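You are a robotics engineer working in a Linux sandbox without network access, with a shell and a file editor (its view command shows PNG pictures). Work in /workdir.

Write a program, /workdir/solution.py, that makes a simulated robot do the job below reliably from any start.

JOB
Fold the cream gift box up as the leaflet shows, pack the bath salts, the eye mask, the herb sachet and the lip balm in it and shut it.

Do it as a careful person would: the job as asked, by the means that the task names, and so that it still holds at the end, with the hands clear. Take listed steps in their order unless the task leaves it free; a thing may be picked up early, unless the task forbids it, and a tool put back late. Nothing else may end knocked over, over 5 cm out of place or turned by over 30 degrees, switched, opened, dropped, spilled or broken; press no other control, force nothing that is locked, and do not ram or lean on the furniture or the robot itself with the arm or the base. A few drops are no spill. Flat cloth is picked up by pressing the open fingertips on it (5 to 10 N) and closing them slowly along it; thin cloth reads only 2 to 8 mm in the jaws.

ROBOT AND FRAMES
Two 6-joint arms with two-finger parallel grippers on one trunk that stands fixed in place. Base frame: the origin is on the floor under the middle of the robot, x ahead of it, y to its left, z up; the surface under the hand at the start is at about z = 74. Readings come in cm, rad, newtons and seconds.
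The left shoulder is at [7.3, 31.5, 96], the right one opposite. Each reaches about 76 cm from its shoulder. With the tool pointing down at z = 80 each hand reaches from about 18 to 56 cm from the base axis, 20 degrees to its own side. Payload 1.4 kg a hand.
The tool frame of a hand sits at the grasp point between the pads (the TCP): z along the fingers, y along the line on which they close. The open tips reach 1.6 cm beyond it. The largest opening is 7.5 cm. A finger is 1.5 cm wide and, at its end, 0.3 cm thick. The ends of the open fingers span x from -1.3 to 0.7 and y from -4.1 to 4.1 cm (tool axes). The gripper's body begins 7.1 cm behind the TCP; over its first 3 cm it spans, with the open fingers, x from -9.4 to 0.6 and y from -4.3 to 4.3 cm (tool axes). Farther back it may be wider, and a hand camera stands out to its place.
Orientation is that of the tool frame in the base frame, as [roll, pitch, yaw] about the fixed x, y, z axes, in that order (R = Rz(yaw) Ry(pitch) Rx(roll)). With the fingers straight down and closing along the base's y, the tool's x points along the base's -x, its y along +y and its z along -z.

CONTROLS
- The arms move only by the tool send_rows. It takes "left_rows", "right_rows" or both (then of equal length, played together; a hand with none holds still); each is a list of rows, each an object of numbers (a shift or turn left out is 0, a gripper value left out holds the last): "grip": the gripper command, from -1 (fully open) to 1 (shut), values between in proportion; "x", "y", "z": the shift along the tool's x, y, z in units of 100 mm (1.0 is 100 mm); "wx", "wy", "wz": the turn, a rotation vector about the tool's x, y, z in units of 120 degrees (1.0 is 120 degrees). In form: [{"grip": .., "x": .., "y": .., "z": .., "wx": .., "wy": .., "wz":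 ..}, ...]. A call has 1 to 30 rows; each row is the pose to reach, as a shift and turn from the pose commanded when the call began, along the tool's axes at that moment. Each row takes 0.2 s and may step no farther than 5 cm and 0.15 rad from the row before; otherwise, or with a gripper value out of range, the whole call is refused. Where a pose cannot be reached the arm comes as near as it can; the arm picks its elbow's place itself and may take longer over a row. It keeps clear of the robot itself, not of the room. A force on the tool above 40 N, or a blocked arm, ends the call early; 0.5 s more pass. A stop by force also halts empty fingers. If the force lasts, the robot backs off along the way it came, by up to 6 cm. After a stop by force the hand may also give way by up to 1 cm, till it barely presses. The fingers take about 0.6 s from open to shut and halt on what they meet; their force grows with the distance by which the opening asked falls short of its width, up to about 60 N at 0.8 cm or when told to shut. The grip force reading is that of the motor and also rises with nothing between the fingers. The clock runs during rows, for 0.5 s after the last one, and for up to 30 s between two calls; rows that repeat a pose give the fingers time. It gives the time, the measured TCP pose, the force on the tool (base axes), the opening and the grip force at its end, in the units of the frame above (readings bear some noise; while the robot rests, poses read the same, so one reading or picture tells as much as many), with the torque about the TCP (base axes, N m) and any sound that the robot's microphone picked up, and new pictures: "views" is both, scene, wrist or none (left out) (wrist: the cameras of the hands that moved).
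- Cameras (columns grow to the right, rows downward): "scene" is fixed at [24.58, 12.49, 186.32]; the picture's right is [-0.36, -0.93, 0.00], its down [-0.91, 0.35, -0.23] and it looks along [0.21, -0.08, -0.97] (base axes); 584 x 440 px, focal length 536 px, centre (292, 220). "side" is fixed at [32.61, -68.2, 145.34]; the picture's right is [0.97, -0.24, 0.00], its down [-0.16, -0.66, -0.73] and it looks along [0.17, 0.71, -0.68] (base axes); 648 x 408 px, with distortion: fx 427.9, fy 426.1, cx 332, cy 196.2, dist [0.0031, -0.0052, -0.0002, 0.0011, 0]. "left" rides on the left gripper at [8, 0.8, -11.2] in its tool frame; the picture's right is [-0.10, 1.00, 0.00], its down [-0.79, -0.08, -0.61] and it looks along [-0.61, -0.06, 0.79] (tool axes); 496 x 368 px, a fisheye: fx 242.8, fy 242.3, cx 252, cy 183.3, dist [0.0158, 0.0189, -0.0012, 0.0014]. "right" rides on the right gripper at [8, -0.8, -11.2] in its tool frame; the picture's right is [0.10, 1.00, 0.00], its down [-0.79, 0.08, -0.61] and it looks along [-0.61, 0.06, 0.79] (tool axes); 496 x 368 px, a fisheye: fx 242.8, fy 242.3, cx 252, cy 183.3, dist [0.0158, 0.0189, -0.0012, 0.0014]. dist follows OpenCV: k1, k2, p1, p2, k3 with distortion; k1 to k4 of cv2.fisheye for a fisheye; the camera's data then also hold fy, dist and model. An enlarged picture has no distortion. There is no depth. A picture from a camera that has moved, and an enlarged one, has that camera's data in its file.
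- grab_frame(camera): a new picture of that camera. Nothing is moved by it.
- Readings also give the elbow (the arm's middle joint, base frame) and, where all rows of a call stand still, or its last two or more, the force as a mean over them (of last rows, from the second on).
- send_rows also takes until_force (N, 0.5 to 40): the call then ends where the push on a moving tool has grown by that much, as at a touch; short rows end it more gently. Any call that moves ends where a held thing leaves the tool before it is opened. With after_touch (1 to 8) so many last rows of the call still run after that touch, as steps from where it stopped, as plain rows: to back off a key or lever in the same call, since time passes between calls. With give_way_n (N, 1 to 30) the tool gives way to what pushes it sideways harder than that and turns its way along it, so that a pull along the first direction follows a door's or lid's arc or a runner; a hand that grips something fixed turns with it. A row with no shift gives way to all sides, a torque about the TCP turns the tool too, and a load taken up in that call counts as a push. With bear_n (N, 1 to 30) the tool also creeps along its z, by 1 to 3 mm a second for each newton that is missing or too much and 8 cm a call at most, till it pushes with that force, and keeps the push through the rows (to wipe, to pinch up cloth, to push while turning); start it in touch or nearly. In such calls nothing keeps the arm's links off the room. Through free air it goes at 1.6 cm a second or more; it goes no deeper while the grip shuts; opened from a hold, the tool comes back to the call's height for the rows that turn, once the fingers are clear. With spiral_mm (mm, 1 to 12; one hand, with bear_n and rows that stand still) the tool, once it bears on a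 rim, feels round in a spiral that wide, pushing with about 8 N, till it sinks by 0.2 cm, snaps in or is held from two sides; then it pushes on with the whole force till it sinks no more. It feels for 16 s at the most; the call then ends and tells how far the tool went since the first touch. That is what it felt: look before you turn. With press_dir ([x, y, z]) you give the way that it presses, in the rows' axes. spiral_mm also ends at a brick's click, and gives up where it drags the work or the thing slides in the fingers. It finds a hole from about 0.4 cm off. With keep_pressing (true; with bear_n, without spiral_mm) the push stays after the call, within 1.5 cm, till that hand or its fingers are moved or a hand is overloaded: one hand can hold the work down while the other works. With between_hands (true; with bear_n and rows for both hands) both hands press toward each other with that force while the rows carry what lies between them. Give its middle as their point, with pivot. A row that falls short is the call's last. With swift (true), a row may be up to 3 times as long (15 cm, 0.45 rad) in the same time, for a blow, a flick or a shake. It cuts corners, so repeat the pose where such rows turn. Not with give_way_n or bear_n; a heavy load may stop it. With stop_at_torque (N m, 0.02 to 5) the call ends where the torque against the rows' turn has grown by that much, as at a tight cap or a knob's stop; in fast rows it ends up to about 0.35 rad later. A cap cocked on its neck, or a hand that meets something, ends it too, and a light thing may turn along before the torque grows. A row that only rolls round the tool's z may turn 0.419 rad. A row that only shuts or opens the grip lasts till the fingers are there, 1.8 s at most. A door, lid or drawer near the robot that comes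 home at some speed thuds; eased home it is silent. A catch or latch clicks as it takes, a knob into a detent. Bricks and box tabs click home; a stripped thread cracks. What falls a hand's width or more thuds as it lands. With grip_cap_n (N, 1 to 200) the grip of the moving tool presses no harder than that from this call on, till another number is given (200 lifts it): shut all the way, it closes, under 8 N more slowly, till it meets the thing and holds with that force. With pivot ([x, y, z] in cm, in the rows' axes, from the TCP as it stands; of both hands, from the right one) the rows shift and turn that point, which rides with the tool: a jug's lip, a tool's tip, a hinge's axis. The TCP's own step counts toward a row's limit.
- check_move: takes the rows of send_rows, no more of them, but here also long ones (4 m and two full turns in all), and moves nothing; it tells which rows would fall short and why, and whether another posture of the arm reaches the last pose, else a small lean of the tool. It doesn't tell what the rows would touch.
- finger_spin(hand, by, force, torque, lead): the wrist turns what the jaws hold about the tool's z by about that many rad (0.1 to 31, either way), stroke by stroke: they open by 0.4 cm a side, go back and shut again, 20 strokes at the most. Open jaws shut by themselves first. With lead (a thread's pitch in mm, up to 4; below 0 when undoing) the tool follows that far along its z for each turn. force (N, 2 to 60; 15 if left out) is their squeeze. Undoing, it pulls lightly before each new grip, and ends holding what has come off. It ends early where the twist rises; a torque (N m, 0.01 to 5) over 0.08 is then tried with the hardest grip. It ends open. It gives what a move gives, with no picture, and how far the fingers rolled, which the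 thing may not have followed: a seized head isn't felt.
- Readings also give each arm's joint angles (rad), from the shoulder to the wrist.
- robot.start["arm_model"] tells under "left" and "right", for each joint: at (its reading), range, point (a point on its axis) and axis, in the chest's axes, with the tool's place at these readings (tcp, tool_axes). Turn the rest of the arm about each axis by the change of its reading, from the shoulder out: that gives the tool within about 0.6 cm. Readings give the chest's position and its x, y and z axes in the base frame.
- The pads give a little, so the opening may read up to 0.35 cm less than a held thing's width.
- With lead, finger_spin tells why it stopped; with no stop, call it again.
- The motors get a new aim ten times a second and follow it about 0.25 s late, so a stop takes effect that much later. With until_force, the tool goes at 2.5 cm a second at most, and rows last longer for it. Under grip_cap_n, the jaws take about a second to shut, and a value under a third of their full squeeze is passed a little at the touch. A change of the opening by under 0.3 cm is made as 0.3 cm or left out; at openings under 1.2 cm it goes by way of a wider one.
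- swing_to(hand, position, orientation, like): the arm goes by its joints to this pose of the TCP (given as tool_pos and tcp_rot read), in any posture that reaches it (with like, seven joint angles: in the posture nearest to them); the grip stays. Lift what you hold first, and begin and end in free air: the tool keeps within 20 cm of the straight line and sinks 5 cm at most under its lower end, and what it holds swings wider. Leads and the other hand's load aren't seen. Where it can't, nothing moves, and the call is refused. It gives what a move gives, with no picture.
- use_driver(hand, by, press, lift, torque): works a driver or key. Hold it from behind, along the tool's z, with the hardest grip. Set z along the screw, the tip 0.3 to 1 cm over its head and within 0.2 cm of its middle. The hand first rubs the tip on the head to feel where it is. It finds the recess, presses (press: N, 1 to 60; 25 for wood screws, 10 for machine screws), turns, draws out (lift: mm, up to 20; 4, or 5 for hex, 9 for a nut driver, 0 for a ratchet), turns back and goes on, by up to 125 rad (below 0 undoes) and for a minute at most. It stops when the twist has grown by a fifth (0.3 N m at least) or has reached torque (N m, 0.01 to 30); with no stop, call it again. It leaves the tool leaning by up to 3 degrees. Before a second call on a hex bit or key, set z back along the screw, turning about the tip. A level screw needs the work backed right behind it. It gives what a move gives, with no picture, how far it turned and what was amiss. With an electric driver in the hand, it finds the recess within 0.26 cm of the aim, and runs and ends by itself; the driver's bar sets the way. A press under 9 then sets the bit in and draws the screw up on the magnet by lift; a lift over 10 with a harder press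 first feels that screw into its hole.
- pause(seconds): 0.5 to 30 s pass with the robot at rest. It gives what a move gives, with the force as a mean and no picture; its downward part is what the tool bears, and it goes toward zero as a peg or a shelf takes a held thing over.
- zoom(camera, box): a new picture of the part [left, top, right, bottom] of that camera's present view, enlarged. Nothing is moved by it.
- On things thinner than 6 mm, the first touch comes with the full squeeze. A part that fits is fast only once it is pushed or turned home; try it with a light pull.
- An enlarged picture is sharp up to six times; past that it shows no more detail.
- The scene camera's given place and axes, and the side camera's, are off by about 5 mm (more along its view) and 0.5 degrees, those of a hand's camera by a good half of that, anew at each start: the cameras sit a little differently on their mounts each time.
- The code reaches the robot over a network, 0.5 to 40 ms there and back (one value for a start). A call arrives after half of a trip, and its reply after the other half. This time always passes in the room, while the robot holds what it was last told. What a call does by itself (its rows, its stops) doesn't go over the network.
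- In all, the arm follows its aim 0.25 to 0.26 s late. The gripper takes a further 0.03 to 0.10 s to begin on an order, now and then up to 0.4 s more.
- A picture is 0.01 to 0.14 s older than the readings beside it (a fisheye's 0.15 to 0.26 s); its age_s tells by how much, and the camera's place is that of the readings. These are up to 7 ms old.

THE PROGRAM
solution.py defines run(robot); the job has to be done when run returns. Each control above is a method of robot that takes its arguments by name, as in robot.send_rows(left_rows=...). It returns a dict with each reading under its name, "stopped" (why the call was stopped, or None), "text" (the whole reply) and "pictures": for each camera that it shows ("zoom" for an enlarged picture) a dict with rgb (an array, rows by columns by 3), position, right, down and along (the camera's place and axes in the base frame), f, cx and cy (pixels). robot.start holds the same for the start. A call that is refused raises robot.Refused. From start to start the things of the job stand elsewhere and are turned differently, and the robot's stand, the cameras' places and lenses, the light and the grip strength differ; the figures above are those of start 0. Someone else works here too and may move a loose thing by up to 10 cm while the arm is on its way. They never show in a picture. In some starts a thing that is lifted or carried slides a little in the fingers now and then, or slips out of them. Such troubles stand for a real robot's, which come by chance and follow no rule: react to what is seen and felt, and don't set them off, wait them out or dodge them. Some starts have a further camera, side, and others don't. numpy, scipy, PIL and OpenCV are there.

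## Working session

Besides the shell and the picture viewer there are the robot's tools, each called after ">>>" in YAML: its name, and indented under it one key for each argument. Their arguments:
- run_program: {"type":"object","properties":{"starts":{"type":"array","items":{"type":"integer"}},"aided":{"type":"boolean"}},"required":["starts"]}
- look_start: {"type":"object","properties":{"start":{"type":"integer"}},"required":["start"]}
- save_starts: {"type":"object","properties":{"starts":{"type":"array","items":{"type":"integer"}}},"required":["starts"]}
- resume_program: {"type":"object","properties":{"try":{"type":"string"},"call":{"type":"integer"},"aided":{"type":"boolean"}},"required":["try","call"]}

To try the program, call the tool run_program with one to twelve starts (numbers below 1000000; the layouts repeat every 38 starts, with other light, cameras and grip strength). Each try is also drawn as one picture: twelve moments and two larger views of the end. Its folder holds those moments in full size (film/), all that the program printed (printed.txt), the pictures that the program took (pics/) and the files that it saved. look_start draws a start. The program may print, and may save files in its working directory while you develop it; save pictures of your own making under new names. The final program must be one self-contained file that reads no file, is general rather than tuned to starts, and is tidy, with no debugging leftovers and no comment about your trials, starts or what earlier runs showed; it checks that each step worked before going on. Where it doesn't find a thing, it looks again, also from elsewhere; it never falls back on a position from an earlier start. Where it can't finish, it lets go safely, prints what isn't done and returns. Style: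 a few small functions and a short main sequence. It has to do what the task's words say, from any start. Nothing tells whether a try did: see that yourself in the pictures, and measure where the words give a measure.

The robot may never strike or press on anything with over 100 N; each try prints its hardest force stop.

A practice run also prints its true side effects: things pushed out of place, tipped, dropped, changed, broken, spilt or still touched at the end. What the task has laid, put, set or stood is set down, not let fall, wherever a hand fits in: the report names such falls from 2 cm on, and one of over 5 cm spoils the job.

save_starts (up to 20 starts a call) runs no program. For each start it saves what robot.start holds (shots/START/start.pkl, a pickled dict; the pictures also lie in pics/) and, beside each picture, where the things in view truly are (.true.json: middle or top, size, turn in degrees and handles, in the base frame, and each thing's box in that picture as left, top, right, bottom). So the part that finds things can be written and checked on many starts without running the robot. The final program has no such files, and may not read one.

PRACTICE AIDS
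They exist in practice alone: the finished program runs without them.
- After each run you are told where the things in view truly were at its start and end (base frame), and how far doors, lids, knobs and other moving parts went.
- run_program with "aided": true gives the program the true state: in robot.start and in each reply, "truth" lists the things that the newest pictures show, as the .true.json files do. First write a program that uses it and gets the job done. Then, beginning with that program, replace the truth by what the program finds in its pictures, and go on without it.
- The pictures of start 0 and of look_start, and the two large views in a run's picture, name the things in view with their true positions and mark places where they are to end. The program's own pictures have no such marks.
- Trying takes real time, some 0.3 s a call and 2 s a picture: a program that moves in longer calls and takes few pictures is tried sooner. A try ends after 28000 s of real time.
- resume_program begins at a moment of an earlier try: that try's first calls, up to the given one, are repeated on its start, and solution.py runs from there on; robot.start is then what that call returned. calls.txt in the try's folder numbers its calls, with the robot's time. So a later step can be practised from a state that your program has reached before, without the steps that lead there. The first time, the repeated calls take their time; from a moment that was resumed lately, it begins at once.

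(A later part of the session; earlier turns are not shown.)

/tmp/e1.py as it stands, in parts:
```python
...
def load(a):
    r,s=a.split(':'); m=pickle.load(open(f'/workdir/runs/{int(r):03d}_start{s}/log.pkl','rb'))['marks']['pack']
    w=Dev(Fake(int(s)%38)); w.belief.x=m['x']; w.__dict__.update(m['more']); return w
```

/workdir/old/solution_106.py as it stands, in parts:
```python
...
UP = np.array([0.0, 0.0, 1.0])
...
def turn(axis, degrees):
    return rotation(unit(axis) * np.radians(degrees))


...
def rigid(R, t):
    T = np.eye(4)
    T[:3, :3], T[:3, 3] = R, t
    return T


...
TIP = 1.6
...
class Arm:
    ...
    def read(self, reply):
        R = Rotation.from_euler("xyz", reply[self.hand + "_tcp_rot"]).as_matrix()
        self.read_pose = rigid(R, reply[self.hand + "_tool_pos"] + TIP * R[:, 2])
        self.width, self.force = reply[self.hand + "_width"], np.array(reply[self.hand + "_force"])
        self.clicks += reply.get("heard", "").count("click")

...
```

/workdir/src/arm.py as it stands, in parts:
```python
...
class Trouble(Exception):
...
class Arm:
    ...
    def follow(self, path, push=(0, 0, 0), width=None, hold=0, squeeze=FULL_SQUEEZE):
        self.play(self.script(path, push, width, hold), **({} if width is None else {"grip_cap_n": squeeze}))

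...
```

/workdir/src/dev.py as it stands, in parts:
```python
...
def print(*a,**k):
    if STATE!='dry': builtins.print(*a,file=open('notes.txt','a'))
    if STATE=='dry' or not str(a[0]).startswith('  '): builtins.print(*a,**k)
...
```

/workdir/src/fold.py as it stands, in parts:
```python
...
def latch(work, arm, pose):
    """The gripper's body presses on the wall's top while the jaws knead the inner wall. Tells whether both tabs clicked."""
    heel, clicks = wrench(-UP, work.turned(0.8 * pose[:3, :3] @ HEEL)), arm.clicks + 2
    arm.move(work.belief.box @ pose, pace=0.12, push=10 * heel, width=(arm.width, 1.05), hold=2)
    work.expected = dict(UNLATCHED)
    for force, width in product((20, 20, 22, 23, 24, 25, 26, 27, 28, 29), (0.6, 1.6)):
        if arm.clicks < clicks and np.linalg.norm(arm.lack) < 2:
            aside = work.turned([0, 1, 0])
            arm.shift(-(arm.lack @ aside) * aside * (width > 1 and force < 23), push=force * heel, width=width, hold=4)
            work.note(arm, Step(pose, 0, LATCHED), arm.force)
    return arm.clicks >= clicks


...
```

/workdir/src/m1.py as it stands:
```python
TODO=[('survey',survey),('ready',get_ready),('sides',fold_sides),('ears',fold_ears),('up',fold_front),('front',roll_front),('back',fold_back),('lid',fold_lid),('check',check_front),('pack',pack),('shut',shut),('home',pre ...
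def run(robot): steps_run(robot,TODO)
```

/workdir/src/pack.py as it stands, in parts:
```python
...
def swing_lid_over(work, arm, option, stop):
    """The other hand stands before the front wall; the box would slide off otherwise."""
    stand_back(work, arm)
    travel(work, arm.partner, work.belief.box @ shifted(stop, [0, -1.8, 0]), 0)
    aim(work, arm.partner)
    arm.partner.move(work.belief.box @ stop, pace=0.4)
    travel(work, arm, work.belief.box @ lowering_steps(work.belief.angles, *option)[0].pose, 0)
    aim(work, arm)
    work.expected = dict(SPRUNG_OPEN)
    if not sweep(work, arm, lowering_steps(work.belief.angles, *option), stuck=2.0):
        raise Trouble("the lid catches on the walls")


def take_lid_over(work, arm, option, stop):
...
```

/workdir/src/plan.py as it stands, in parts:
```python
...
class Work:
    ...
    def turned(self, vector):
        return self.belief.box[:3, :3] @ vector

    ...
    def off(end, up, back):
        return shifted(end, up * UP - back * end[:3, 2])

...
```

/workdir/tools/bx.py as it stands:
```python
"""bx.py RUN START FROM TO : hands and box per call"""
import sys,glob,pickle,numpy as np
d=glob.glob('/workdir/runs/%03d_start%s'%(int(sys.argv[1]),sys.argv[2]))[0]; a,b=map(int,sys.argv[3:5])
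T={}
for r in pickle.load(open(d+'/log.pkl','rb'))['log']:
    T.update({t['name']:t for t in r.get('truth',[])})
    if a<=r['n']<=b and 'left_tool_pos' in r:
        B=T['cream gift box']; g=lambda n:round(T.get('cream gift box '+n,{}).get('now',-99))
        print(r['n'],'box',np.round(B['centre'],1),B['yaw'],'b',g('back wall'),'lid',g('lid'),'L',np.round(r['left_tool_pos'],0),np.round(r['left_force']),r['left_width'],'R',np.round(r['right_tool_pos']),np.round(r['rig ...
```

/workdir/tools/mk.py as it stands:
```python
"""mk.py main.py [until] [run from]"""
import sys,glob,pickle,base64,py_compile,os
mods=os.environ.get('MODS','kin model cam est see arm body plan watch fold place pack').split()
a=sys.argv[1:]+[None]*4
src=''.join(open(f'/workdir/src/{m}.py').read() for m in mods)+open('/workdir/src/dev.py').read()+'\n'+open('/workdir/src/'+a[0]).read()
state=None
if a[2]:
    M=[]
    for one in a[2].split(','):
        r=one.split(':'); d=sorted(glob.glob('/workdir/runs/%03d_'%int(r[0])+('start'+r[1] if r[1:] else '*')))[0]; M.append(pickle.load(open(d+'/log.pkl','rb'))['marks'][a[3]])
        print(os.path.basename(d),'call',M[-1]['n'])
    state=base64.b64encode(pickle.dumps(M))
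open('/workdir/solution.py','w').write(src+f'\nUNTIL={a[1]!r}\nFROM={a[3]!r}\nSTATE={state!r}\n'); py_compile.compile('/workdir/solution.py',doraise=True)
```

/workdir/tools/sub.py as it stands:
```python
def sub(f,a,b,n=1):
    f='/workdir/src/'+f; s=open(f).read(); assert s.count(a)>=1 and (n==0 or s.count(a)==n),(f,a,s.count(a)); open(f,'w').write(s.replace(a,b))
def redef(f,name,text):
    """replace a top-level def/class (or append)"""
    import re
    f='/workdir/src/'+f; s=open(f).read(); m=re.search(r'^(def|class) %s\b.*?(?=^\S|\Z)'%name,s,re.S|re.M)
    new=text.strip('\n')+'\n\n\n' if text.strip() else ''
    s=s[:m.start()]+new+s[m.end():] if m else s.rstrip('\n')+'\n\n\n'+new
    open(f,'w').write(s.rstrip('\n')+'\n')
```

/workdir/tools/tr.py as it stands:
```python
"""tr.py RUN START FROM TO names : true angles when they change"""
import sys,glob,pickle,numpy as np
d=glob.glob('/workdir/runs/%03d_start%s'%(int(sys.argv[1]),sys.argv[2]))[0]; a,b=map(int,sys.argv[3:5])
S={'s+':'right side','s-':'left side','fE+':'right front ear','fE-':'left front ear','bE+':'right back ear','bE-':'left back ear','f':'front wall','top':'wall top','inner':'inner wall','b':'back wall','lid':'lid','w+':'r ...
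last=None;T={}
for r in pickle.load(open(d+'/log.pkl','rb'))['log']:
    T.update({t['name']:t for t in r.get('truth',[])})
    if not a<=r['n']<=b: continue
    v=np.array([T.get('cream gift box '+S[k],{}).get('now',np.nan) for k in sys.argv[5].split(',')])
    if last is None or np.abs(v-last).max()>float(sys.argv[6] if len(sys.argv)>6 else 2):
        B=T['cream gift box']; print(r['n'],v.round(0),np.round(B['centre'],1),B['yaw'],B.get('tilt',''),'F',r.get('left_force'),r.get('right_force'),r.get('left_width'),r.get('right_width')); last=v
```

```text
== up 373 t=661
== front 472 t=830
== back 528 t=942
== lid 601 t=1103
== check 601 t=1103
== pack 711 t=1263
== shut 795 t=1397
== home 807 t=1426

start 530: the program ran to its end; ended at 1323 s after 757 calls; force stops 0; side effects: none; picture: runs/107_start530/film.png
truly, at the start (base frame, cm): cream gift box middle [46.5, -4.2, 74.1], turned 163.0 degrees; bath salts middle [62.4, 18.2, 76.2], turned 35.0 degrees; cream gift box inside top [46.4, -4.3, 74.3], turned 163.0 degrees; eye mask middle [58.8, 24.9, 76.1], turned 30.0 degrees; herb sachet middle [50.7, 37.8, 76.1], turned 29.0 degrees; lip balm middle [54.4, 31.1, 76.2], turned 36.0 degrees; cream gift box right back ear middle [32.8, -10.7, 74.1], turned to 0.0 degrees (shut 90.0, open 0.0); cream gift box right side middle [35.8, -0.9, 74.1], turned to -0.0 degrees (shut 90.0, open 0.0); cream gift box right lid wing middle [30.7, -20.8, 74.1], turned to 0.0 degrees (shut 90.0, open 0.0); cream gift box right front ear middle [39.0, 9.2, 74.1], turned to -0.0 degrees (shut 90.0, open 0.0); cream gift box back wall middle [43.4, -14.1, 74.1], turned to -0.0 degrees (shut 90.0, open 0.0); cream gift box lid middle [40.4, -23.5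, 74.1], turned to -0.0 degrees (shut 90.0, open 0.0); cream gift box front wall middle [49.5, 5.7, 74.1], turned to -0.0 degrees (shut 90.0, open 0.0); cream gift box wall top middle [50.4, 8.4, 74.1], turned to -0.0 degrees (shut 90.0, open 0.0); gift board middle [56.4, 27.9, 74.6], turned 32.0 degrees; cream gift box inner wall middle [51.2, 11.0, 74.1], turned to -0.0 degrees (shut 90.0, open 0.0)
truly, at the end (base frame, cm): cream gift box middle [36.5, -9.5, 74.1], turned 178.0 degrees; bath salts middle [39.5, -12.8, 75.3], turned -2.0 degrees; cream gift box inside top [36.5, -9.7, 74.3], turned 178.0 degrees; eye mask middle [32.4, -6.2, 75.2], turned -3.0 degrees; herb sachet middle [32.2, -12.7, 75.2], turned -1.0 degrees; lip balm middle [40.3, -6.4, 75.3], turned -2.0 degrees; cream gift box right back ear middle [30.3, -17.0, 76.6], turned to 89.5 degrees (shut 90.0, open 0.0); cream gift box back wall middle [36.2, -17.6, 76.6], turned to 87.6 degrees (shut 90.0, open 0.0); cream gift box left back ear middle [42.2, -17.3, 76.6], turned to 89.6 degrees (shut 90.0, open 0.0); cream gift box right lid wing middle [28.2, -9.8, 76.8], turned to 88.0 degrees (shut 90.0, open 0.0); cream gift box lid middle [36.4, -10.3, 78.7], turned to 95.0 degrees (shut 90.0, open 0.0); cream gift box right side middle [27.8, -9.3, 76.6], turned to 89.7 degrees (shut 90.0, open 0.0); gift board middle [56.4, 27.9, 74.6], turned 32.0 degrees; cream gift box left lid wing middle [44.7, -10.3, 76.8], turned to 88.8 degrees (shut 90.0, open 0.0); cream gift box left side middle [45.1, -9.8, 76.6], turned to 89.7 degrees (shut 90.0, open 0.0)
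truly, parts that move: cream gift box right back ear turns from 90 (shut) to 0 (open) degrees: 0 at the start, -4.3 to 154.9 on the way, 89.5 at the end; cream gift box right side turns from 90 (shut) to 0 (open) degrees: -0 at the start, -0 to 136.6 on the way, 89.7 at the end; cream gift box right lid wing turns from 90 (shut) to 0 (open) degrees: 0 at the start, 0 to 152.2 on the way, 88 at the end; cream gift box right front ear turns from 90 (shut) to 0 (open) degrees: -0 at the start, -4.3 to 155.6 on the way, 89.6 at the end; cream gift box back wall turns from 90 (shut) to 0 (open) degrees: -0 at the start, -1.7 to 90.5 on the way, 87.6 at the end; cream gift box lid turns from 90 (shut) to 0 (open) degrees: -0 at the start, -0.6 to 95 on the way, 95 at the end; cream gift box front wall turns from 90 (shut) to 0 (open) degrees: -0 at the start, -7.9 to 90.6 on the way, 89.5 at the end; cream gift box wall top turns from 90 (shut) to 0 (open) degrees: -0 at the start, -0.3 to 80.1 on the way, 79.5 at the end
== survey 0 t=0
== ready 29 t=51
== sides 141 t=224
== ears 255 t=457
== up 325 t=584
== front 420 t=745
== back 461 t=827
== lid 540 t=994
== check 540 t=994
== pack 650 t=1145
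== shut 748 t=1297
== home 757 t=1323

start 531: the program ran to its end; ended at 1344 s after 760 calls; force stops 0; side effects: none; picture: runs/107_start531/film.png
truly, at the start (base frame, cm): cream gift box middle [34.3, -6.1, 74.1], turned 176.0 degrees; bath salts middle [38.8, 39.3, 76.2], turned -179.0 degrees; cream gift box inside top [34.3, -6.3, 74.3], turned 176.0 degrees; eye mask middle [38.2, 31.7, 76.1], turned 176.0 degrees; herb sachet middle [37.7, 16.5, 76.1], turned 175.0 degrees; lip balm middle [38.3, 24.1, 76.2], turned -178.0 degrees; cream gift box right side middle [23.3, -5.3, 74.1], turned to 0.0 degrees (shut 90.0, open 0.0); cream gift box right front ear middle [24.0, 5.1, 74.1], turned to -0.0 degrees (shut 90.0, open 0.0); cream gift box front wall middle [35.1, 4.2, 74.1], turned to -0.0 degrees (shut 90.0, open 0.0); cream gift box right back ear middle [22.5, -15.6, 74.1], turned to 0.0 degrees (shut 90.0, open 0.0); gift board middle [38.4, 27.9, 74.6], turned 178.0 degrees; cream gift box wall top middle [35.3, 7.0, 74.1], turned to -0.0 degrees (shut 90.0, open 0.0); cream gift box back wall middle [33.6, -16.5, 74.1], turned to -0.0 degrees (shut 90.0, open 0.0); cream gift box inner wall middle [35.5, 9.7, 74.1], turned to 0.0 degrees (shut 90.0, open 0.0); cream gift box left side middle [45.4, -6.9, 74.1], turned to 0.0 degrees (shut 90.0, open 0.0); cream gift box left front ear middle [46.2, 3.6, 74.1], turned to -0.0 degrees (shut 90.0, open 0.0)
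truly, at the end (base frame, cm): cream gift box middle [41.8, -9.4, 74.1], turned 142.0 degrees; cream gift box inside top [41.7, -9.6, 74.3], turned 142.0 degrees; herb sachet middle [42.6, -13.9, 75.2], turned 141.0 degrees; lip balm middle [37.1, -10.0, 75.3], turned 142.0 degrees; gift board middle [38.5, 27.9, 74.6], turned 178.0 degrees; cream gift box left back ear middle [41.7, -19.1, 76.6], turned to 89.4 degrees (shut 90.0, open 0.0); cream gift box back wall middle [36.8, -15.7, 76.6], turned to 87.6 degrees (shut 90.0, open 0.0); cream gift box right back ear middle [32.5, -11.8, 76.6], turned to 89.4 degrees (shut 90.0, open 0.0); cream gift box lid middle [41.4, -10.0, 78.7], turned to 95.0 degrees (shut 90.0, open 0.0); cream gift box left lid wing middle [48.0, -14.9, 76.8], turned to 88.7 degrees (shut 90.0, open 0.0); cream gift box left side middle [48.6, -14.8, 76.6], turned to 89.7 degrees (shut 90.0, open 0.0); cream gift box right lid wing middle [35.0, -4.7, 76.8], turned to 88.0 degrees (shut 90.0, open 0.0); cream gift box right side middle [35.0, -4.1, 76.6], turned to 89.7 degrees (shut 90.0, open 0.0)
truly, parts that move: cream gift box right side turns from 90 (shut) to 0 (open) degrees: 0 at the start, 0 to 136.6 on the way, 89.7 at the end; cream gift box right front ear turns from 90 (shut) to 0 (open) degrees: -0 at the start, -4.2 to 155.1 on the way, 89.6 at the end; cream gift box front wall turns from 90 (shut) to 0 (open) degrees: -0 at the start, -1.1 to 90.6 on the way, 89.5 at the end; cream gift box right back ear turns from 90 (shut) to 0 (open) degrees: 0 at the start, -4.2 to 150.7 on the way, 89.4 at the end; cream gift box wall top turns from 90 (shut) to 0 (open) degrees: -0 at the start, -0.2 to 80.9 on the way, 80.4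 at the end; cream gift box back wall turns from 90 (shut) to 0 (open) degrees: -0 at the start, -5.5 to 90.5 on the way, 87.6 at the end; cream gift box inner wall turns from 90 (shut) to 0 (open) degrees: 0 at the start, 0 to 125.8 on the way, 98.7 at the end; cream gift box left side turns from 90 (shut) to 0 (open) degrees: 0 at the start, 0 to 138.6 on the way, 89.7 at the end
== survey 0 t=0
== ready 29 t=54
== sides 159 t=261
== ears 271 t=493
== up 338 t=619
== front 449 t=801
== back 491 t=884
== lid 567 t=1057
== check 567 t=1057
== pack 671 t=1197
== shut 748 t=1315
== home 760 t=1344

start 533: the program ran to its end; ended at 1396 s after 810 calls; force stops 0; side effects: none; picture: runs/107_start533/film.png
truly, at the start (base frame, cm): cream gift box middle [46.4, -1.6, 74.1], turned 158.0 degrees; bath salts middle [39.4, 26.1, 76.2], turned -96.0 degrees; cream gift box inside top [46.3, -1.7, 74.3], turned 158.0 degrees; eye mask middle [46.9, 24.5, 76.1], turned -101.0 degrees; herb sachet middle [61.9, 22.1, 76.1], turned -102.0 degrees; lip balm middle [54.4, 23.7, 76.2], turned -95.0 degrees; cream gift box right back ear middle [32.2, -7.0, 74.1], turned to 0.0 degrees (shut 90.0, open 0.0); cream gift box right side middle [36.1, 2.6, 74.1], turned to 0.0 degrees (shut 90.0, open 0.0); cream gift box right lid wing middle [29.4, -16.9, 74.1], turned to 0.0 degrees (shut 90.0, open 0.0); cream gift box back wall middle [42.5, -11.2, 74.1], turned to -0.0 degrees (shut 90.0, open 0.0); cream gift box right front ear middle [40.0, 12.3, 74.1], turned to -0.0 degrees (shut 90.0, open 0.0); cream gift box lid middle [38.9, -20.3, 74.1], turned to 0.0 degrees (shut 90.0, open 0.0); cream gift box front wall middle [50.2, 8.1, 74.1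], turned to -0.0 degrees (shut 90.0, open 0.0); cream gift box wall top middle [51.3, 10.7, 74.1], turned to -0.0 degrees (shut 90.0, open 0.0); cream gift box lid flap middle [35.4, -29.1, 74.1], turned to 0.0 degrees (shut 90.0, open 0.0); cream gift box inner wall middle [52.3, 13.2, 74.1], turned to 0.0 degrees (shut 90.0, open 0.0)
truly, at the end (base frame, cm): cream gift box middle [42.0, -8.7, 74.1], turned 143.0 degrees; bath salts middle [43.3, -13.7, 75.3], turned -37.0 degrees; cream gift box inside top [41.9, -8.8, 74.3], turned 143.0 degrees; eye mask middle [40.6, -3.9, 75.2], turned -37.0 degrees; herb sachet middle [46.6, -8.1, 75.2], turned 143.0 degrees; lip balm middle [37.1, -9.2, 75.3], turned -36.0 degrees; cream gift box left back ear middle [42.2, -18.3, 76.6], turned to 89.4 degrees (shut 90.0, open 0.0); cream gift box back wall middle [37.2, -15.1, 76.6], turned to 87.6 degrees (shut 90.0, open 0.0); cream gift box right back ear middle [32.7, -11.2, 76.6], turned to 89.5 degrees (shut 90.0, open 0.0); gift board middle [50.8, 24.3, 74.6], turned -99.0 degrees; cream gift box lid middle [41.6, -9.2, 78.7], turned to 95.0 degrees (shut 90.0, open 0.0); cream gift box left lid wing middle [48.3, -14.0, 76.8], turned to 88.7 degrees (shut 90.0, open 0.0); cream gift box left side middle [48.9, -13.9, 76.6], turned to 89.7 degrees (shut 90.0, open 0.0); cream gift box right lid wing middle [35.1, -4.1, 76.8], turned to 88.5 degrees (shut 90.0, open 0.0); cream gift box right side middle [35.0, -3.5, 76.6], turned to 89.7 degrees (shut 90.0, open 0.0)
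truly, parts that move: cream gift box right back ear turns from 90 (shut) to 0 (open) degrees: 0 at the start, -6.4 to 154.4 on the way, 89.5 at the end; cream gift box right side turns from 90 (shut) to 0 (open) degrees: 0 at the start, 0 to 137.6 on the way, 89.7 at the end; cream gift box right lid wing turns from 90 (shut) to 0 (open) degrees: 0 at the start, 0 to 153.2 on the way, 88.5 at the end; cream gift box back wall turns from 90 (shut) to 0 (open) degrees: -0 at the start, -1.6 to 90.5 on the way, 87.6 at the end; cream gift box right front ear turns from 90 (shut) to 0 (open) degrees: -0 at the start, -6.4 to 151.2 on the way, 89.6 at the end; cream gift box lid turns from 90 (shut) to 0 (open) degrees: 0 at the start, -1 to 95 on the way, 95 at the end; cream gift box front wall turns from 90 (shut) to 0 (open) degrees: -0 at the start, -6.4 to 90.6 on the way, 89.5 at the end; cream gift box wall top turns from 90 (shut) to 0 (open) degrees: -0 at the start, -0.3 to 80.8 on the way, 80.4 at the end
== survey 0 t=0
== ready 31 t=54
== sides 187 t=297
== ears 326 t=578
== up 380 t=666
== front 480 t=834
== back 515 t=902
== lid 591 t=1068
== check 591 t=1068
== pack 721 t=1251
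== shut 798 t=1368
== home 810 t=1396
```

```bash
cd /workdir; grep -B7 -A4 "stopped.*force" runs/107_start525/notes.txt | cut -c1-260; echo; grep -B6 -A2 "Taking it up" runs/107_start518/notes.txt | cut -c1-220;  grep -h -A1 " 91>.* 56>" runs/107_*/notes.txt | grep -v "^--" | awk '{print $2,$3}' | tr '\n' ';'; grep -c "!!.*out of reach" runs/107_*/notes.txt | tr '\n' ' '
```

```text
     489 85>74 14>6 108>105 | s 84 84 e 88 87 w 3.93 [-6.41 -7.33  4.91] lack [ 0.11 -0.28 -0.82] F [0.  0.3 8.3]
     490 85>78 19>8 112>116 | s 90 90 e 89 89 w 3.96 [-6.43 -7.16  4.16] lack [ 0.13 -0.66 -0.39] F [-0.   0.9 10.6]
     491 85>78 24>8 117>116 | s 90 90 e 89 89 w 3.96 [-6.41 -7.21  4.26] lack [ 0.11 -0.87 -0.77] F [-0.   2.3 11.3]
     492 85>78 24>8 117>116 | s 90 90 e 89 89 w 3.98 [-6.45 -7.22  4.25] lack [ 0.15 -0.87 -0.76] F [-0.   3.9 12.4]
     493 85>78 30>8 121>116 | s 90 90 e 89 89 w 3.98 [-6.48 -7.18  4.35] lack [ 0.18 -1.23 -1.08] F [-0.   5.1 13.4]
     494 85>79 30>8 121>116 | s 90 90 e 89 89 w 3.98 [-6.48 -7.17  4.33] lack [ 0.18 -1.24 -1.06] F [-0.   6.1 14. ]
     496 90>91 77>40 102>129 90>90 90>90 88>91 88>91 | s 91 91 e 90 90 w 1.03 [-6.93 -6.79  3.23] lack [ 0.63 -0.66 -0.85] F [ 6.7  2.9 20.3]
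  !! 497 stopped stopped in row 2 (right hand): the force on the tool passed its limit at 56 N (the readings are from after the stop); the commanded pose is now the measured one
     499 90>89 77>29 102>123 90>90 90>90 88>88 88>88 | s 88 88 e 90 90 w 2.07 [-7.01 -6.56  2.96] lack [-0.06 -0.02 -0.04] F [1.7 1.3 1.1]
     500 90>91 77>49 102>125 90>90 90>90 88>88 88>88 | s 88 88 e 90 90 w 0.99 [-7.06 -6.88  2.87] lack [-0.01  0.29  0.05] F [ 3.1  2.1 18.1]
     501 90>90 77>53 102>119 90>90 90>90 88>88 88>88 | s 88 88 e 90 90 w 1.59 [-6.96 -7.15  2.75] lack [-0.11  0.27  0.17] F [ 3.9  3.8 16.7]
     502 90>91 77>56 102>122 90>90 90>90 88>88 88>88 | s 88 88 e 90 90 w 0.9 [-7.03 -7.16  2.67] lack [-0.04  0.28  0.25] F [ 5.8  5.9 17.3]

     847 87>90 49>35 [0.09 6.26 7.  ] lack [-0.09 -0.08  0.18] F [0.  0.8 4.8]
     848 91>90 50>41 [0.1  6.1  6.87] lack [-0.1  -0.39  0.16] F [0.  1.  4.9]
     849 91>90 53>44 [-0.02  5.85  6.82] lack [ 0.02 -0.24  0.09] F [0.  1.8 5.3]
     850 91>90 56>46 [-0.05  5.76  6.78] lack [ 0.05 -0.25  0.01] F [-0.   2.   5.5]
     854 87>84 68>70 90>93 [ 2.46 -9.34 11.13] lack [-0.46  3.58 -0.67] F [5.1 0.6 3.9]
  locate 857 [0.04, 0.47, 0.98, 0.96] moved 5.3 left [-1.89 -3.31  0.2 ] off -0.8 0.3 -0.1 bE+=80(90) top=77(83) inner=102(96) bE-=85(90)
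Taking it up again: the box isn't as it was left
  locate 866 [0.61, 0.99] moved 2.4 off -0.9 0.3 0.7 bE+=80(88) top=77(83) inner=102(96)
  locate 866 [0.99] moved 0.0 off -0.9 0.3 0.7 bE+=80(88) top=77(83) inner=102(96)
91>90 56>57;87>90 68>64;91>90 56>58;87>90 68>64;91>90 56>46;87>84 68>70;91>87 56>68;87>87 68>71;91>90 56>58;87>90 68>64;91>90 56>56;87>90 68>63;91>90 56>61;87>90 68>64;91>90 56>60;87>90 68>66;91>90 56>62;87>90 68>64;91>90 56>61;87>90 68>65;91>90 56>58;87>90 68>64;91>90 56>56;87>90 68>64;91>90 56>62;87>90 68>64;runs/107_start514/notes.txt:0 runs/107_start515/notes.txt:0 runs/107_start518/notes.txt:0 runs/107_start524/notes.txt:0 runs/107_start525/notes.txt:0 runs/107_start526/notes.txt:0 runs/107_start527/notes.txt:0 runs/107_start528/notes.txt:0 runs/107_start529/notes.txt:0 runs/107_start530/notes.txt:0 runs/107_start531/notes.txt:0 runs/107_start533/notes.txt:0 
```

```bash
cd /workdir && for f in $(grep -l "passed its limit" runs/09[0-9]_*/notes.txt runs/10*/notes.txt); do echo "$f"; grep -B1 "passed its limit" $f | grep -v "^--" | sed 's/(the readings.*//; s/stopped stopped//' | cut -c1-170; done; python3 tools/tr.py 107 525 494 501 f,top,inner -1; python3 tools/bx.py 107 518 850 855; python3 tools/tr.py 107 518 850 856 b,lid,flap -1 | cut -c1-30
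```

```text
runs/092_start39/notes.txt
     471 85>93 30>6 121>86 | s 80 80 e 109 108 w 3.78 [ 4.96 -6.96  6.17] lack [ 0.04 -1.02 -2.9 ] F [-0.   3.6 19. ]
  !! 472  in row 15 (right hand): the force on the tool passed its limit at 40 N 
Taking it up again: a move was stopped: stopped in row 15 (right hand): the force on the tool passed its limit at 40 N 
runs/092_start54/notes.txt
     459 90>-0 77>8 102>130 90>88 90>91 88>79 88>92 | s 79 92 e 88 91 w 1.53 [ 6.56 -6.97  0.48] lack [-0.26 -0.48  0.81] F [ 2.  -1.7 19.5]
  !! 460  in row 3 (right hand): the force on the tool passed its limit at 40 N 
     1070 90>3 77>12 102>122 90>90 90>89 88>77 88>92 | s 77 92 e 90 89 w 0.85 [ 5.9  -7.8   1.29] lack [-0.9   0.35  1.1 ] F [ 1.7 -6.1 21.3]
  !! 1071  in row 1 (left hand): the force on the tool passed its limit at 40 N 
     1698 90>13 77>19 102>152 90>106 90>99 88>74 88>92 | s 74 92 e 106 99 w 0.67 [ 5.57 -8.14  1.4 ] lack [-0.57  0.69 -0.11] F [ 0.4 -2.7 26.8]
  !! 1699  in row 1 (left hand): the force on the tool passed its limit at 61 N 
TROUBLE a move was stopped: stopped in row 1 (left hand): the force on the tool passed its limit at 61 N 
runs/099_start52/notes.txt
  !! 444  in row 2 (left hand): the held thing left the tool; the commanded pose is now the measured one
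  !! 451  in row 4 (right hand): the force on the tool passed its limit at 40 N 
runs/103_start391/notes.txt
  locate 180 [0.98, 0.96] moved 0.1 right [-0.1   0.09  0.04] off -0.0 0.1 0.6 wing+=2(6)
  !! 181  in row 5 (right hand): the force on the tool passed its limit at 40 N 
runs/107_start525/notes.txt
     496 90>91 77>40 102>129 90>90 90>90 88>91 88>91 | s 91 91 e 90 90 w 1.03 [-6.93 -6.79  3.23] lack [ 0.63 -0.66 -0.85] F [ 6.7  2.9 20.3]
  !! 497  in row 2 (right hand): the force on the tool passed its limit at 56 N 
494 [ 79.   8. 116.] [34.5  8.6 74.1] 6.0 0 F [-2.1, 2.5, 19.7] [-3.0, 5.1, 15.7] 0.0 3.98
495 [ 91.  23. 136.] [34.5  8.5 74.1] 6.0 0 F [-1.9, 3.1, 20.2] [1.8, 1.4, 10.4] 0.0 1.31
496 [ 91.  40. 129.] [34.5  8.5 74.1] 6.0 0 F [-2.1, 2.9, 20.0] [6.7, 2.9, 20.3] 0.0 1.03
497 [ 89.  29. 123.] [34.5  8.4 74.1] 5.0 0 F [0.7, -0.3, 0.0] [-1.6, -1.8, 2.3] 0.0 2.07
498 [ 89.  29. 123.] [34.4  8.4 74.1] 5.0 0 F [-1.4, 3.5, 23.7] [0.2, -0.8, 2.9] 0.0 2.07
499 [ 89.  29. 123.] [34.5  8.4 74.1] 5.0 0 F [-1.2, 2.3, 22.4] [1.7, 1.3, 1.1] 0.0 2.07
500 [ 91.  49. 125.] [34.5  8.4 74.1] 5.0 0 F [-0.4, 2.0, 20.5] [3.1, 2.1, 18.1] 0.0 0.99
501 [ 90.  53. 119.] [34.5  8.3 74.1] 5.0 0 F [-0.2, 1.7, 20.9] [3.9, 3.8, 16.7] 0.0 1.59
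850 box [47.  -9.6 74.1] 141.0 b 90 lid 46 L [51. -2. 79.] [ 3.  1. -1.] 0.0 R [ 43. -15.  82.] [-6. -4.  4.] 0.0
851 box [47.6 -9.1 74.1] 142.0 b 90 lid 40 L [53.  0. 80.] [-9.  3. -0.] 0.0 R [ 43. -15.  82.] [-6. -3.  2.] 0.0
852 box [47.6 -9.1 74.1] 142.0 b 90 lid 39 L [47. -6. 93.] [ 3. -0.  2.] 0.0 R [ 43. -15.  82.] [-5. -4.  5.] 0.0
853 box [47.6 -9.1 74.1] 142.0 b 88 lid 40 L [48. -5. 93.] [3. 4. 3.] 7.32 R [ 43. -15.  82.] [-6. -5.  5.] 0.0
854 box [ 46.7 -10.1  74.1] 146.0 b 84 lid 70 L [50. -3. 87.] [5. 1. 4.] 7.32 R [ 43. -15.  82.] [-5. -5.  3.] 0.0
855 box [ 44.8 -12.6  74.1] 149.0 b 90 lid 70 L [48. -4. 86.] [-2.  3.  1.] 7.36 R [ 40. -18.  81.] [-2. -2. 11.] 0.0
850 [90. 46. 62.] [47.  -9.6 7
851 [90. 40. 62.] [47.6 -9.1 7
852 [90. 39. 73.] [47.6 -9.1 7
853 [ 88.  40. 116.] [47.6 -9.
854 [84. 70. 93.] [ 46.7 -10.1
855 [90. 70. 78.] [ 44.8 -12.6
856 [90. 70. 78.] [ 44.8 -12.6
```

```bash
cd /workdir && export OMP_NUM_THREADS=1 OPENBLAS_NUM_THREADS=1 && cat > tools/lidpush.py <<'EOF'
import sys,pickle,glob,re,numpy as np
sys.path.insert(0,'/workdir/old')
from solution_106 import *
np.set_printoptions(precision=1,suppress=True,linewidth=170)
def pose(r,h):
    R=Rotation.from_euler('xyz',r[h+'_tcp_rot']).as_matrix(); return rigid(R,r[h+'_tool_pos']+TIP*R[:,2])
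for d in sorted(sum((glob.glob(f'/workdir/runs/{r}_*') for r in sys.argv[1:]),[])):
    N=open(d+'/notes.txt').read().split('== pack')[1].split('\n')
    e=next(i for i,l in enumerate(N) if re.search(r' 87>\d+ 68>',l)); s=max(i for i in range(e) if 'locate' in N[i])
    a,b=int(N[s+1].split()[0]),int(N[e-1].split()[0]); h='left' if ' right ' in N[s] else 'right'
    T={};S={}
    for r in pickle.load(open(d+'/log.pkl','rb'))['log']:
        T.update({t['name']:t for t in r.get('truth',[])})
        if r['n'] in(a,b,b+1): t=T['cream gift box']; S[r['n']]=(np.array(t['centre']),pose(r,h)[:3,3],T['cream gift box lid']['now'],t['yaw'])
    R=turn(UP,-S[a][3]); print(d[-12:],'box',(R@(S[b][0]-S[a][0]))[:2],'front hand',(R@(S[b][1]-S[a][1])),'lid',S[b][2],'then',S[b+1][2],(R@(S[b+1][0]-S[b][0]))[:2])
EOF
python3 tools/lidpush.py 107
```

```text
107_start514 box [-0.2 -0.3] front hand [ 0.  -0.2 -0.1] lid 56.7 then 56.7 [0. 0.]
107_start515 box [-0.3 -0.3] front hand [-0.1 -0.2 -0.1] lid 58.5 then 53.4 [-0.3 -0.7]
107_start518 box [-0.2 -0.6] front hand [ 0.  -0.3 -0.2] lid 46.4 then 39.9 [-0.1 -0.8]
107_start524 box [-0.  -0.3] front hand [-0.  -0.2 -0.2] lid 58.5 then 58.5 [0. 0.]
107_start525 box [-0.3 -0.3] front hand [ 0.  -0.2 -0.1] lid 56.5 then 56.5 [0. 0.]
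107_start526 box [-0.1 -0.2] front hand [-0.  -0.1 -0.1] lid 61.1 then 61.1 [0. 0.]
107_start527 box [-0.1 -0.2] front hand [-0.  -0.2 -0.1] lid 59.9 then 60.0 [0. 0.]
107_start528 box [-0.1 -0.2] front hand [-0.  -0.2 -0.2] lid 62.1 then 62.1 [0. 0.]
107_start529 box [-0.1 -0.1] front hand [ 0.  -0.1 -0. ] lid 60.8 then 60.9 [0. 0.]
107_start530 box [ 0.2 -0.2] front hand [ 0.  -0.1 -0.1] lid 58.1 then 58.0 [0. 0.]
107_start531 box [-0.  -0.3] front hand [-0.  -0.3 -0.1] lid 55.6 then 55.6 [0. 0.]
107_start533 box [-0.1 -0.2] front hand [-0.1 -0.2 -0.1] lid 61.6 then 61.7 [0. 0.]
```

```bash
cd /workdir && python3 - <<'EOF'
exec(open('/workdir/tools/sub.py').read())
sub('fold.py','product((20, 20, 22,','product((14, 20, 20, 22,')
sub('pack.py','''        raise Trouble("the lid catches on the walls")
''','''        raise Trouble("the lid catches on the walls")
    arm.follow([arm.wanted] * 3, push=work.turned([0, -1.5, -6]))
''')
sub('pack.py','''"""The other hand stands before the front wall; the box would slide off otherwise."""''','''"""The other hand stands before the front wall: till the lid can be pressed downward, the box would slide off."""''')
EOF
python3 tools/mk.py m1.py; python3 -c "print([(s,s%38) for s in (535,536,540,542,543,546,548,549,556,577,563,570)])"
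```

```text
[(535, 3), (536, 4), (540, 8), (542, 10), (543, 11), (546, 14), (548, 16), (549, 17), (556, 24), (577, 7), (563, 31), (570, 0)]
```

>>> run_program:
  starts: [535,536,540,542,543,546,548,549,556,577,563,570]
  aided: true

```text
start 535: the program ran to its end; ended at 1339 s after 765 calls; force stops 0; side effects: none; picture: runs/108_start535/film.png
truly, at the start (base frame, cm): cream gift box middle [48.0, -33.8, 74.1], turned 162.0 degrees; bath salts middle [39.9, 4.1, 76.2], turned -27.0 degrees; cream gift box inside top [47.9, -34.0, 74.3], turned 162.0 degrees; eye mask middle [44.0, 10.6, 76.1], turned -32.0 degrees; herb sachet middle [51.5, 23.8, 76.1], turned -33.0 degrees; lip balm middle [47.4, 17.4, 76.2], turned -26.0 degrees; cream gift box right front ear middle [40.6, -20.5, 74.1], turned to -0.0 degrees (shut 90.0, open 0.0); cream gift box right side middle [37.4, -30.5, 74.1], turned to 0.0 degrees (shut 90.0, open 0.0); cream gift box wall top middle [52.0, -21.3, 74.1], turned to -0.0 degrees (shut 90.0, open 0.0); cream gift box front wall middle [51.1, -24.0, 74.1], turned to -0.0 degrees (shut 90.0, open 0.0); cream gift box inner wall middle [52.8, -18.7, 74.1], turned to 0.0 degrees (shut 90.0, open 0.0); cream gift box right back ear middle [34.3, -40.3, 74.1], turned to 0.0 degrees (shut 90.0, open 0.0); cream gift box back wall middle [44.8, -43.7, 74.1], turned to -0.0 degrees (shut 90.0, open 0.0); gift board middle [45.6, 14.1, 74.6], turned -30.0 degrees; cream gift box left front ear middle [61.7, -27.2, 74.1], turned to -0.0 degrees (shut 90.0, open 0.0); cream gift box right lid wing middle [32.1, -50.4, 74.1], turned to 0.0 degrees (shut 90.0, open 0.0)
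truly, at the end (base frame, cm): cream gift box middle [39.9, -12.3, 74.1], turned 145.0 degrees; bath salts middle [44.3, -12.3, 75.3], turned -35.0 degrees; cream gift box inside top [39.8, -12.5, 74.3], turned 145.0 degrees; eye mask middle [41.2, -17.1, 75.2], turned -35.0 degrees; herb sachet middle [38.7, -7.8, 75.2], turned -35.0 degrees; lip balm middle [35.3, -13.1, 75.3], turned -35.0 degrees; cream gift box left back ear middle [40.4, -22.0, 76.6], turned to 89.4 degrees (shut 90.0, open 0.0); cream gift box back wall middle [35.3, -18.9, 76.6], turned to 87.6 degrees (shut 90.0, open 0.0); cream gift box right back ear middle [30.7, -15.2, 76.6], turned to 89.4 degrees (shut 90.0, open 0.0); cream gift box lid middle [39.5, -12.9, 78.7], turned to 95.0 degrees (shut 90.0, open 0.0); cream gift box left lid wing middle [46.4, -17.5, 76.8], turned to 88.7 degrees (shut 90.0, open 0.0); cream gift box left side middle [47.0, -17.3, 76.6], turned to 89.7 degrees (shut 90.0, open 0.0); cream gift box right lid wing middle [32.9, -8.0, 76.8], turned to 87.9 degrees (shut 90.0, open 0.0); cream gift box right side middle [32.8, -7.4, 76.6], turned to 89.7 degrees (shut 90.0, open 0.0); gift board middle [45.5, 14.0, 74.6], turned -30.0 degrees; cream gift box wall top middle [44.3, -6.1, 79.1], turned to 80.2 degrees (shut 90.0, open 0.0)
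truly, parts that move: cream gift box right front ear turns from 90 (shut) to 0 (open) degrees: -0 at the start, -14.3 to 144.4 on the way, 89.6 at the end; cream gift box right side turns from 90 (shut) to 0 (open) degrees: 0 at the start, 0 to 141.4 on the way, 89.7 at the end; cream gift box wall top turns from 90 (shut) to 0 (open) degrees: -0 at the start, -0.3 to 80.7 on the way, 80.2 at the end; cream gift box front wall turns from 90 (shut) to 0 (open) degrees: -0 at the start, -5.7 to 90.6 on the way, 89.5 at the end; cream gift box inner wall turns from 90 (shut) to 0 (open) degrees: 0 at the start, 0 to 122.4 on the way, 98.8 at the end; cream gift box right back ear turns from 90 (shut) to 0 (open) degrees: 0 at the start, -14.3 to 145.5 on the way, 89.4 at the end; cream gift box back wall turns from 90 (shut) to 0 (open) degrees: -0 at the start, -1.6 to 90.5 on the way, 87.6 at the end; cream gift box left front ear turns from 90 (shut) to 0 (open) degrees: -0 at the start, -12 to 147.3 on the way, 89.6 at the end
== survey 0 t=0
== ready 29 t=48
== sides 140 t=213
== ears 238 t=418
== up 306 t=543
== front 422 t=742
== back 465 t=824
== lid 573 t=1044
== check 573 t=1044
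== pack 676 t=1190
== shut 753 t=1309
== home 765 t=1339

start 536: the program ran to its end; ended at 1271 s after 747 calls; force stops 0; side effects: gift sachet broken; picture: runs/108_start536/film.png
truly, at the start (base frame, cm): cream gift box middle [52.8, -7.5, 74.1], turned 157.0 degrees; bath salts middle [52.0, 25.0, 76.2], turned -54.0 degrees; cream gift box inside top [52.7, -7.7, 74.3], turned 157.0 degrees; eye mask middle [58.7, 28.7, 76.1], turned -59.0 degrees; herb sachet middle [71.4, 37.0, 76.1], turned -60.0 degrees; lip balm middle [64.8, 33.2, 76.2], turned -53.0 degrees; cream gift box right back ear middle [38.5, -12.6, 74.1], turned to 0.0 degrees (shut 90.0, open 0.0); cream gift box right side middle [42.6, -3.1, 74.1], turned to 0.0 degrees (shut 90.0, open 0.0); cream gift box right lid wing middle [35.4, -22.4, 74.1], turned to 0.0 degrees (shut 90.0, open 0.0); cream gift box back wall middle [48.7, -17.0, 74.1], turned to -0.0 degrees (shut 90.0, open 0.0); cream gift box right front ear middle [46.8, 6.5, 74.1], turned to -0.0 degrees (shut 90.0, open 0.0); cream gift box lid middle [44.8, -26.1, 74.1], turned to 0.0 degrees (shut 90.0, open 0.0); cream gift box front wall middle [56.9, 2.0, 74.1], turned to -0.0 degrees (shut 90.0, open 0.0); cream gift box wall top middle [58.0, 4.6, 74.1], turned to -0.0 degrees (shut 90.0, open 0.0); cream gift box lid flap middle [41.1, -34.7, 74.1], turned to 0.0 degrees (shut 90.0, open 0.0); cream gift box left back ear middle [58.9, -21.4, 74.1], turned to 0.0 degrees (shut 90.0, open 0.0)
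truly, at the end (base frame, cm): cream gift box middle [41.4, -8.8, 74.1], turned 142.0 degrees; bath salts middle [36.6, -8.9, 75.3], turned -38.0 degrees; cream gift box inside top [41.3, -9.0, 74.3], turned 142.0 degrees; eye mask middle [42.7, -13.4, 75.2], turned -38.0 degrees; herb sachet middle [45.7, -8.0, 75.2], turned -39.0 degrees; lip balm middle [40.5, -4.1, 75.3], turned -38.0 degrees; cream gift box left back ear middle [41.4, -18.5, 76.6], turned to 89.4 degrees (shut 90.0, open 0.0); cream gift box back wall middle [36.5, -15.1, 76.6], turned to 87.6 degrees (shut 90.0, open 0.0); cream gift box right back ear middle [32.1, -11.2, 76.6], turned to 89.5 degrees (shut 90.0, open 0.0); cream gift box lid middle [41.0, -9.4, 78.7], turned to 95.0 degrees (shut 90.0, open 0.0); cream gift box left lid wing middle [47.6, -14.3, 76.8], turned to 88.5 degrees (shut 90.0, open 0.0); cream gift box left side middle [48.3, -14.2, 76.6], turned to 89.7 degrees (shut 90.0, open 0.0); gift board middle [61.6, 31.1, 74.6], turned -57.0 degrees; cream gift box right lid wing middle [34.7, -4.1, 76.8], turned to 88.5 degrees (shut 90.0, open 0.0)
truly, parts that move: cream gift box right back ear turns from 90 (shut) to 0 (open) degrees: 0 at the start, -1.9 to 155.2 on the way, 89.5 at the end; cream gift box right side turns from 90 (shut) to 0 (open) degrees: 0 at the start, 0 to 135.3 on the way, 89.7 at the end; cream gift box right lid wing turns from 90 (shut) to 0 (open) degrees: 0 at the start, 0 to 152.8 on the way, 88.5 at the end; cream gift box back wall turns from 90 (shut) to 0 (open) degrees: -0 at the start, -4.3 to 90.5 on the way, 87.6 at the end; cream gift box right front ear turns from 90 (shut) to 0 (open) degrees: -0 at the start, -1.9 to 154.7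 on the way, 89.6 at the end; cream gift box lid turns from 90 (shut) to 0 (open) degrees: 0 at the start, -0.6 to 95 on the way, 95 at the end; cream gift box front wall turns from 90 (shut) to 0 (open) degrees: -0 at the start, -1.9 to 90.6 on the way, 89.5 at the end; cream gift box wall top turns from 90 (shut) to 0 (open) degrees: -0 at the start, -0.3 to 80.5 on the way, 80.1 at the end
== survey 0 t=0
== ready 29 t=47
== sides 158 t=236
== ears 262 t=453
== up 318 t=547
== front 411 t=709
== back 453 t=792
== lid 526 t=956
== check 526 t=956
== pack 660 t=1129
== shut 735 t=1242
== home 747 t=1271

start 540: the program ran to its end; ended at 1424 s after 782 calls; force stops 0; side effects: none; picture: runs/108_start540/film.png
truly, at the start (base frame, cm): cream gift box middle [29.3, -6.5, 74.1], turned 177.0 degrees; bath salts middle [62.2, 38.1, 76.2], turned 126.0 degrees; cream gift box inside top [29.3, -6.6, 74.3], turned 177.0 degrees; eye mask middle [55.5, 34.3, 76.1], turned 121.0 degrees; herb sachet middle [42.7, 26.1, 76.1], turned 120.0 degrees; lip balm middle [49.3, 29.9, 76.2], turned 127.0 degrees; cream gift box front wall middle [29.8, 3.9, 74.1], turned to -0.0 degrees (shut 90.0, open 0.0); cream gift box wall top middle [30.0, 6.7, 74.1], turned to -0.0 degrees (shut 90.0, open 0.0); cream gift box inner wall middle [30.1, 9.4, 74.1], turned to 0.0 degrees (shut 90.0, open 0.0); cream gift box right front ear middle [18.7, 4.6, 74.1], turned to -0.0 degrees (shut 90.0, open 0.0); cream gift box right side middle [18.2, -5.9, 74.1], turned to -0.0 degrees (shut 90.0, open 0.0); cream gift box left front ear middle [40.9, 3.4, 74.1], turned to -0.0 degrees (shut 90.0, open 0.0); cream gift box left side middle [40.4, -7.0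, 74.1], turned to -0.0 degrees (shut 90.0, open 0.0); gift board middle [52.5, 31.9, 74.6], turned 123.0 degrees; cream gift box back wall middle [28.7, -16.8, 74.1], turned to -0.0 degrees (shut 90.0, open 0.0); cream gift box right back ear middle [17.7, -16.2, 74.1], turned to 0.0 degrees (shut 90.0, open 0.0)
truly, at the end (base frame, cm): cream gift box middle [41.2, -9.1, 74.1], turned 143.0 degrees; bath salts middle [45.5, -8.1, 75.3], turned 143.0 degrees; cream gift box inside top [41.1, -9.2, 74.3], turned 143.0 degrees; eye mask middle [42.4, -13.6, 75.2], turned 144.0 degrees; herb sachet middle [40.2, -4.3, 75.2], turned 143.0 degrees; lip balm middle [36.9, -9.8, 76.2], turned 143.0 degrees; cream gift box left back ear middle [41.3, -18.7, 76.6], turned to 89.6 degrees (shut 90.0, open 0.0); cream gift box back wall middle [36.3, -15.5, 76.6], turned to 87.6 degrees (shut 90.0, open 0.0); cream gift box right back ear middle [31.9, -11.5, 76.6], turned to 89.6 degrees (shut 90.0, open 0.0); gift board middle [52.6, 31.9, 74.6], turned 123.0 degrees; cream gift box lid middle [40.7, -9.7, 78.7], turned to 95.0 degrees (shut 90.0, open 0.0); cream gift box left lid wing middle [47.4, -14.5, 76.8], turned to 88.7 degrees (shut 90.0, open 0.0); cream gift box left side middle [48.1, -14.4, 76.6], turned to 89.7 degrees (shut 90.0, open 0.0); cream gift box right lid wing middle [34.3, -4.5, 76.8], turned to 87.9 degrees (shut 90.0, open 0.0); cream gift box right side middle [34.3, -3.8, 76.6], turned to 89.7 degrees (shut 90.0, open 0.0)
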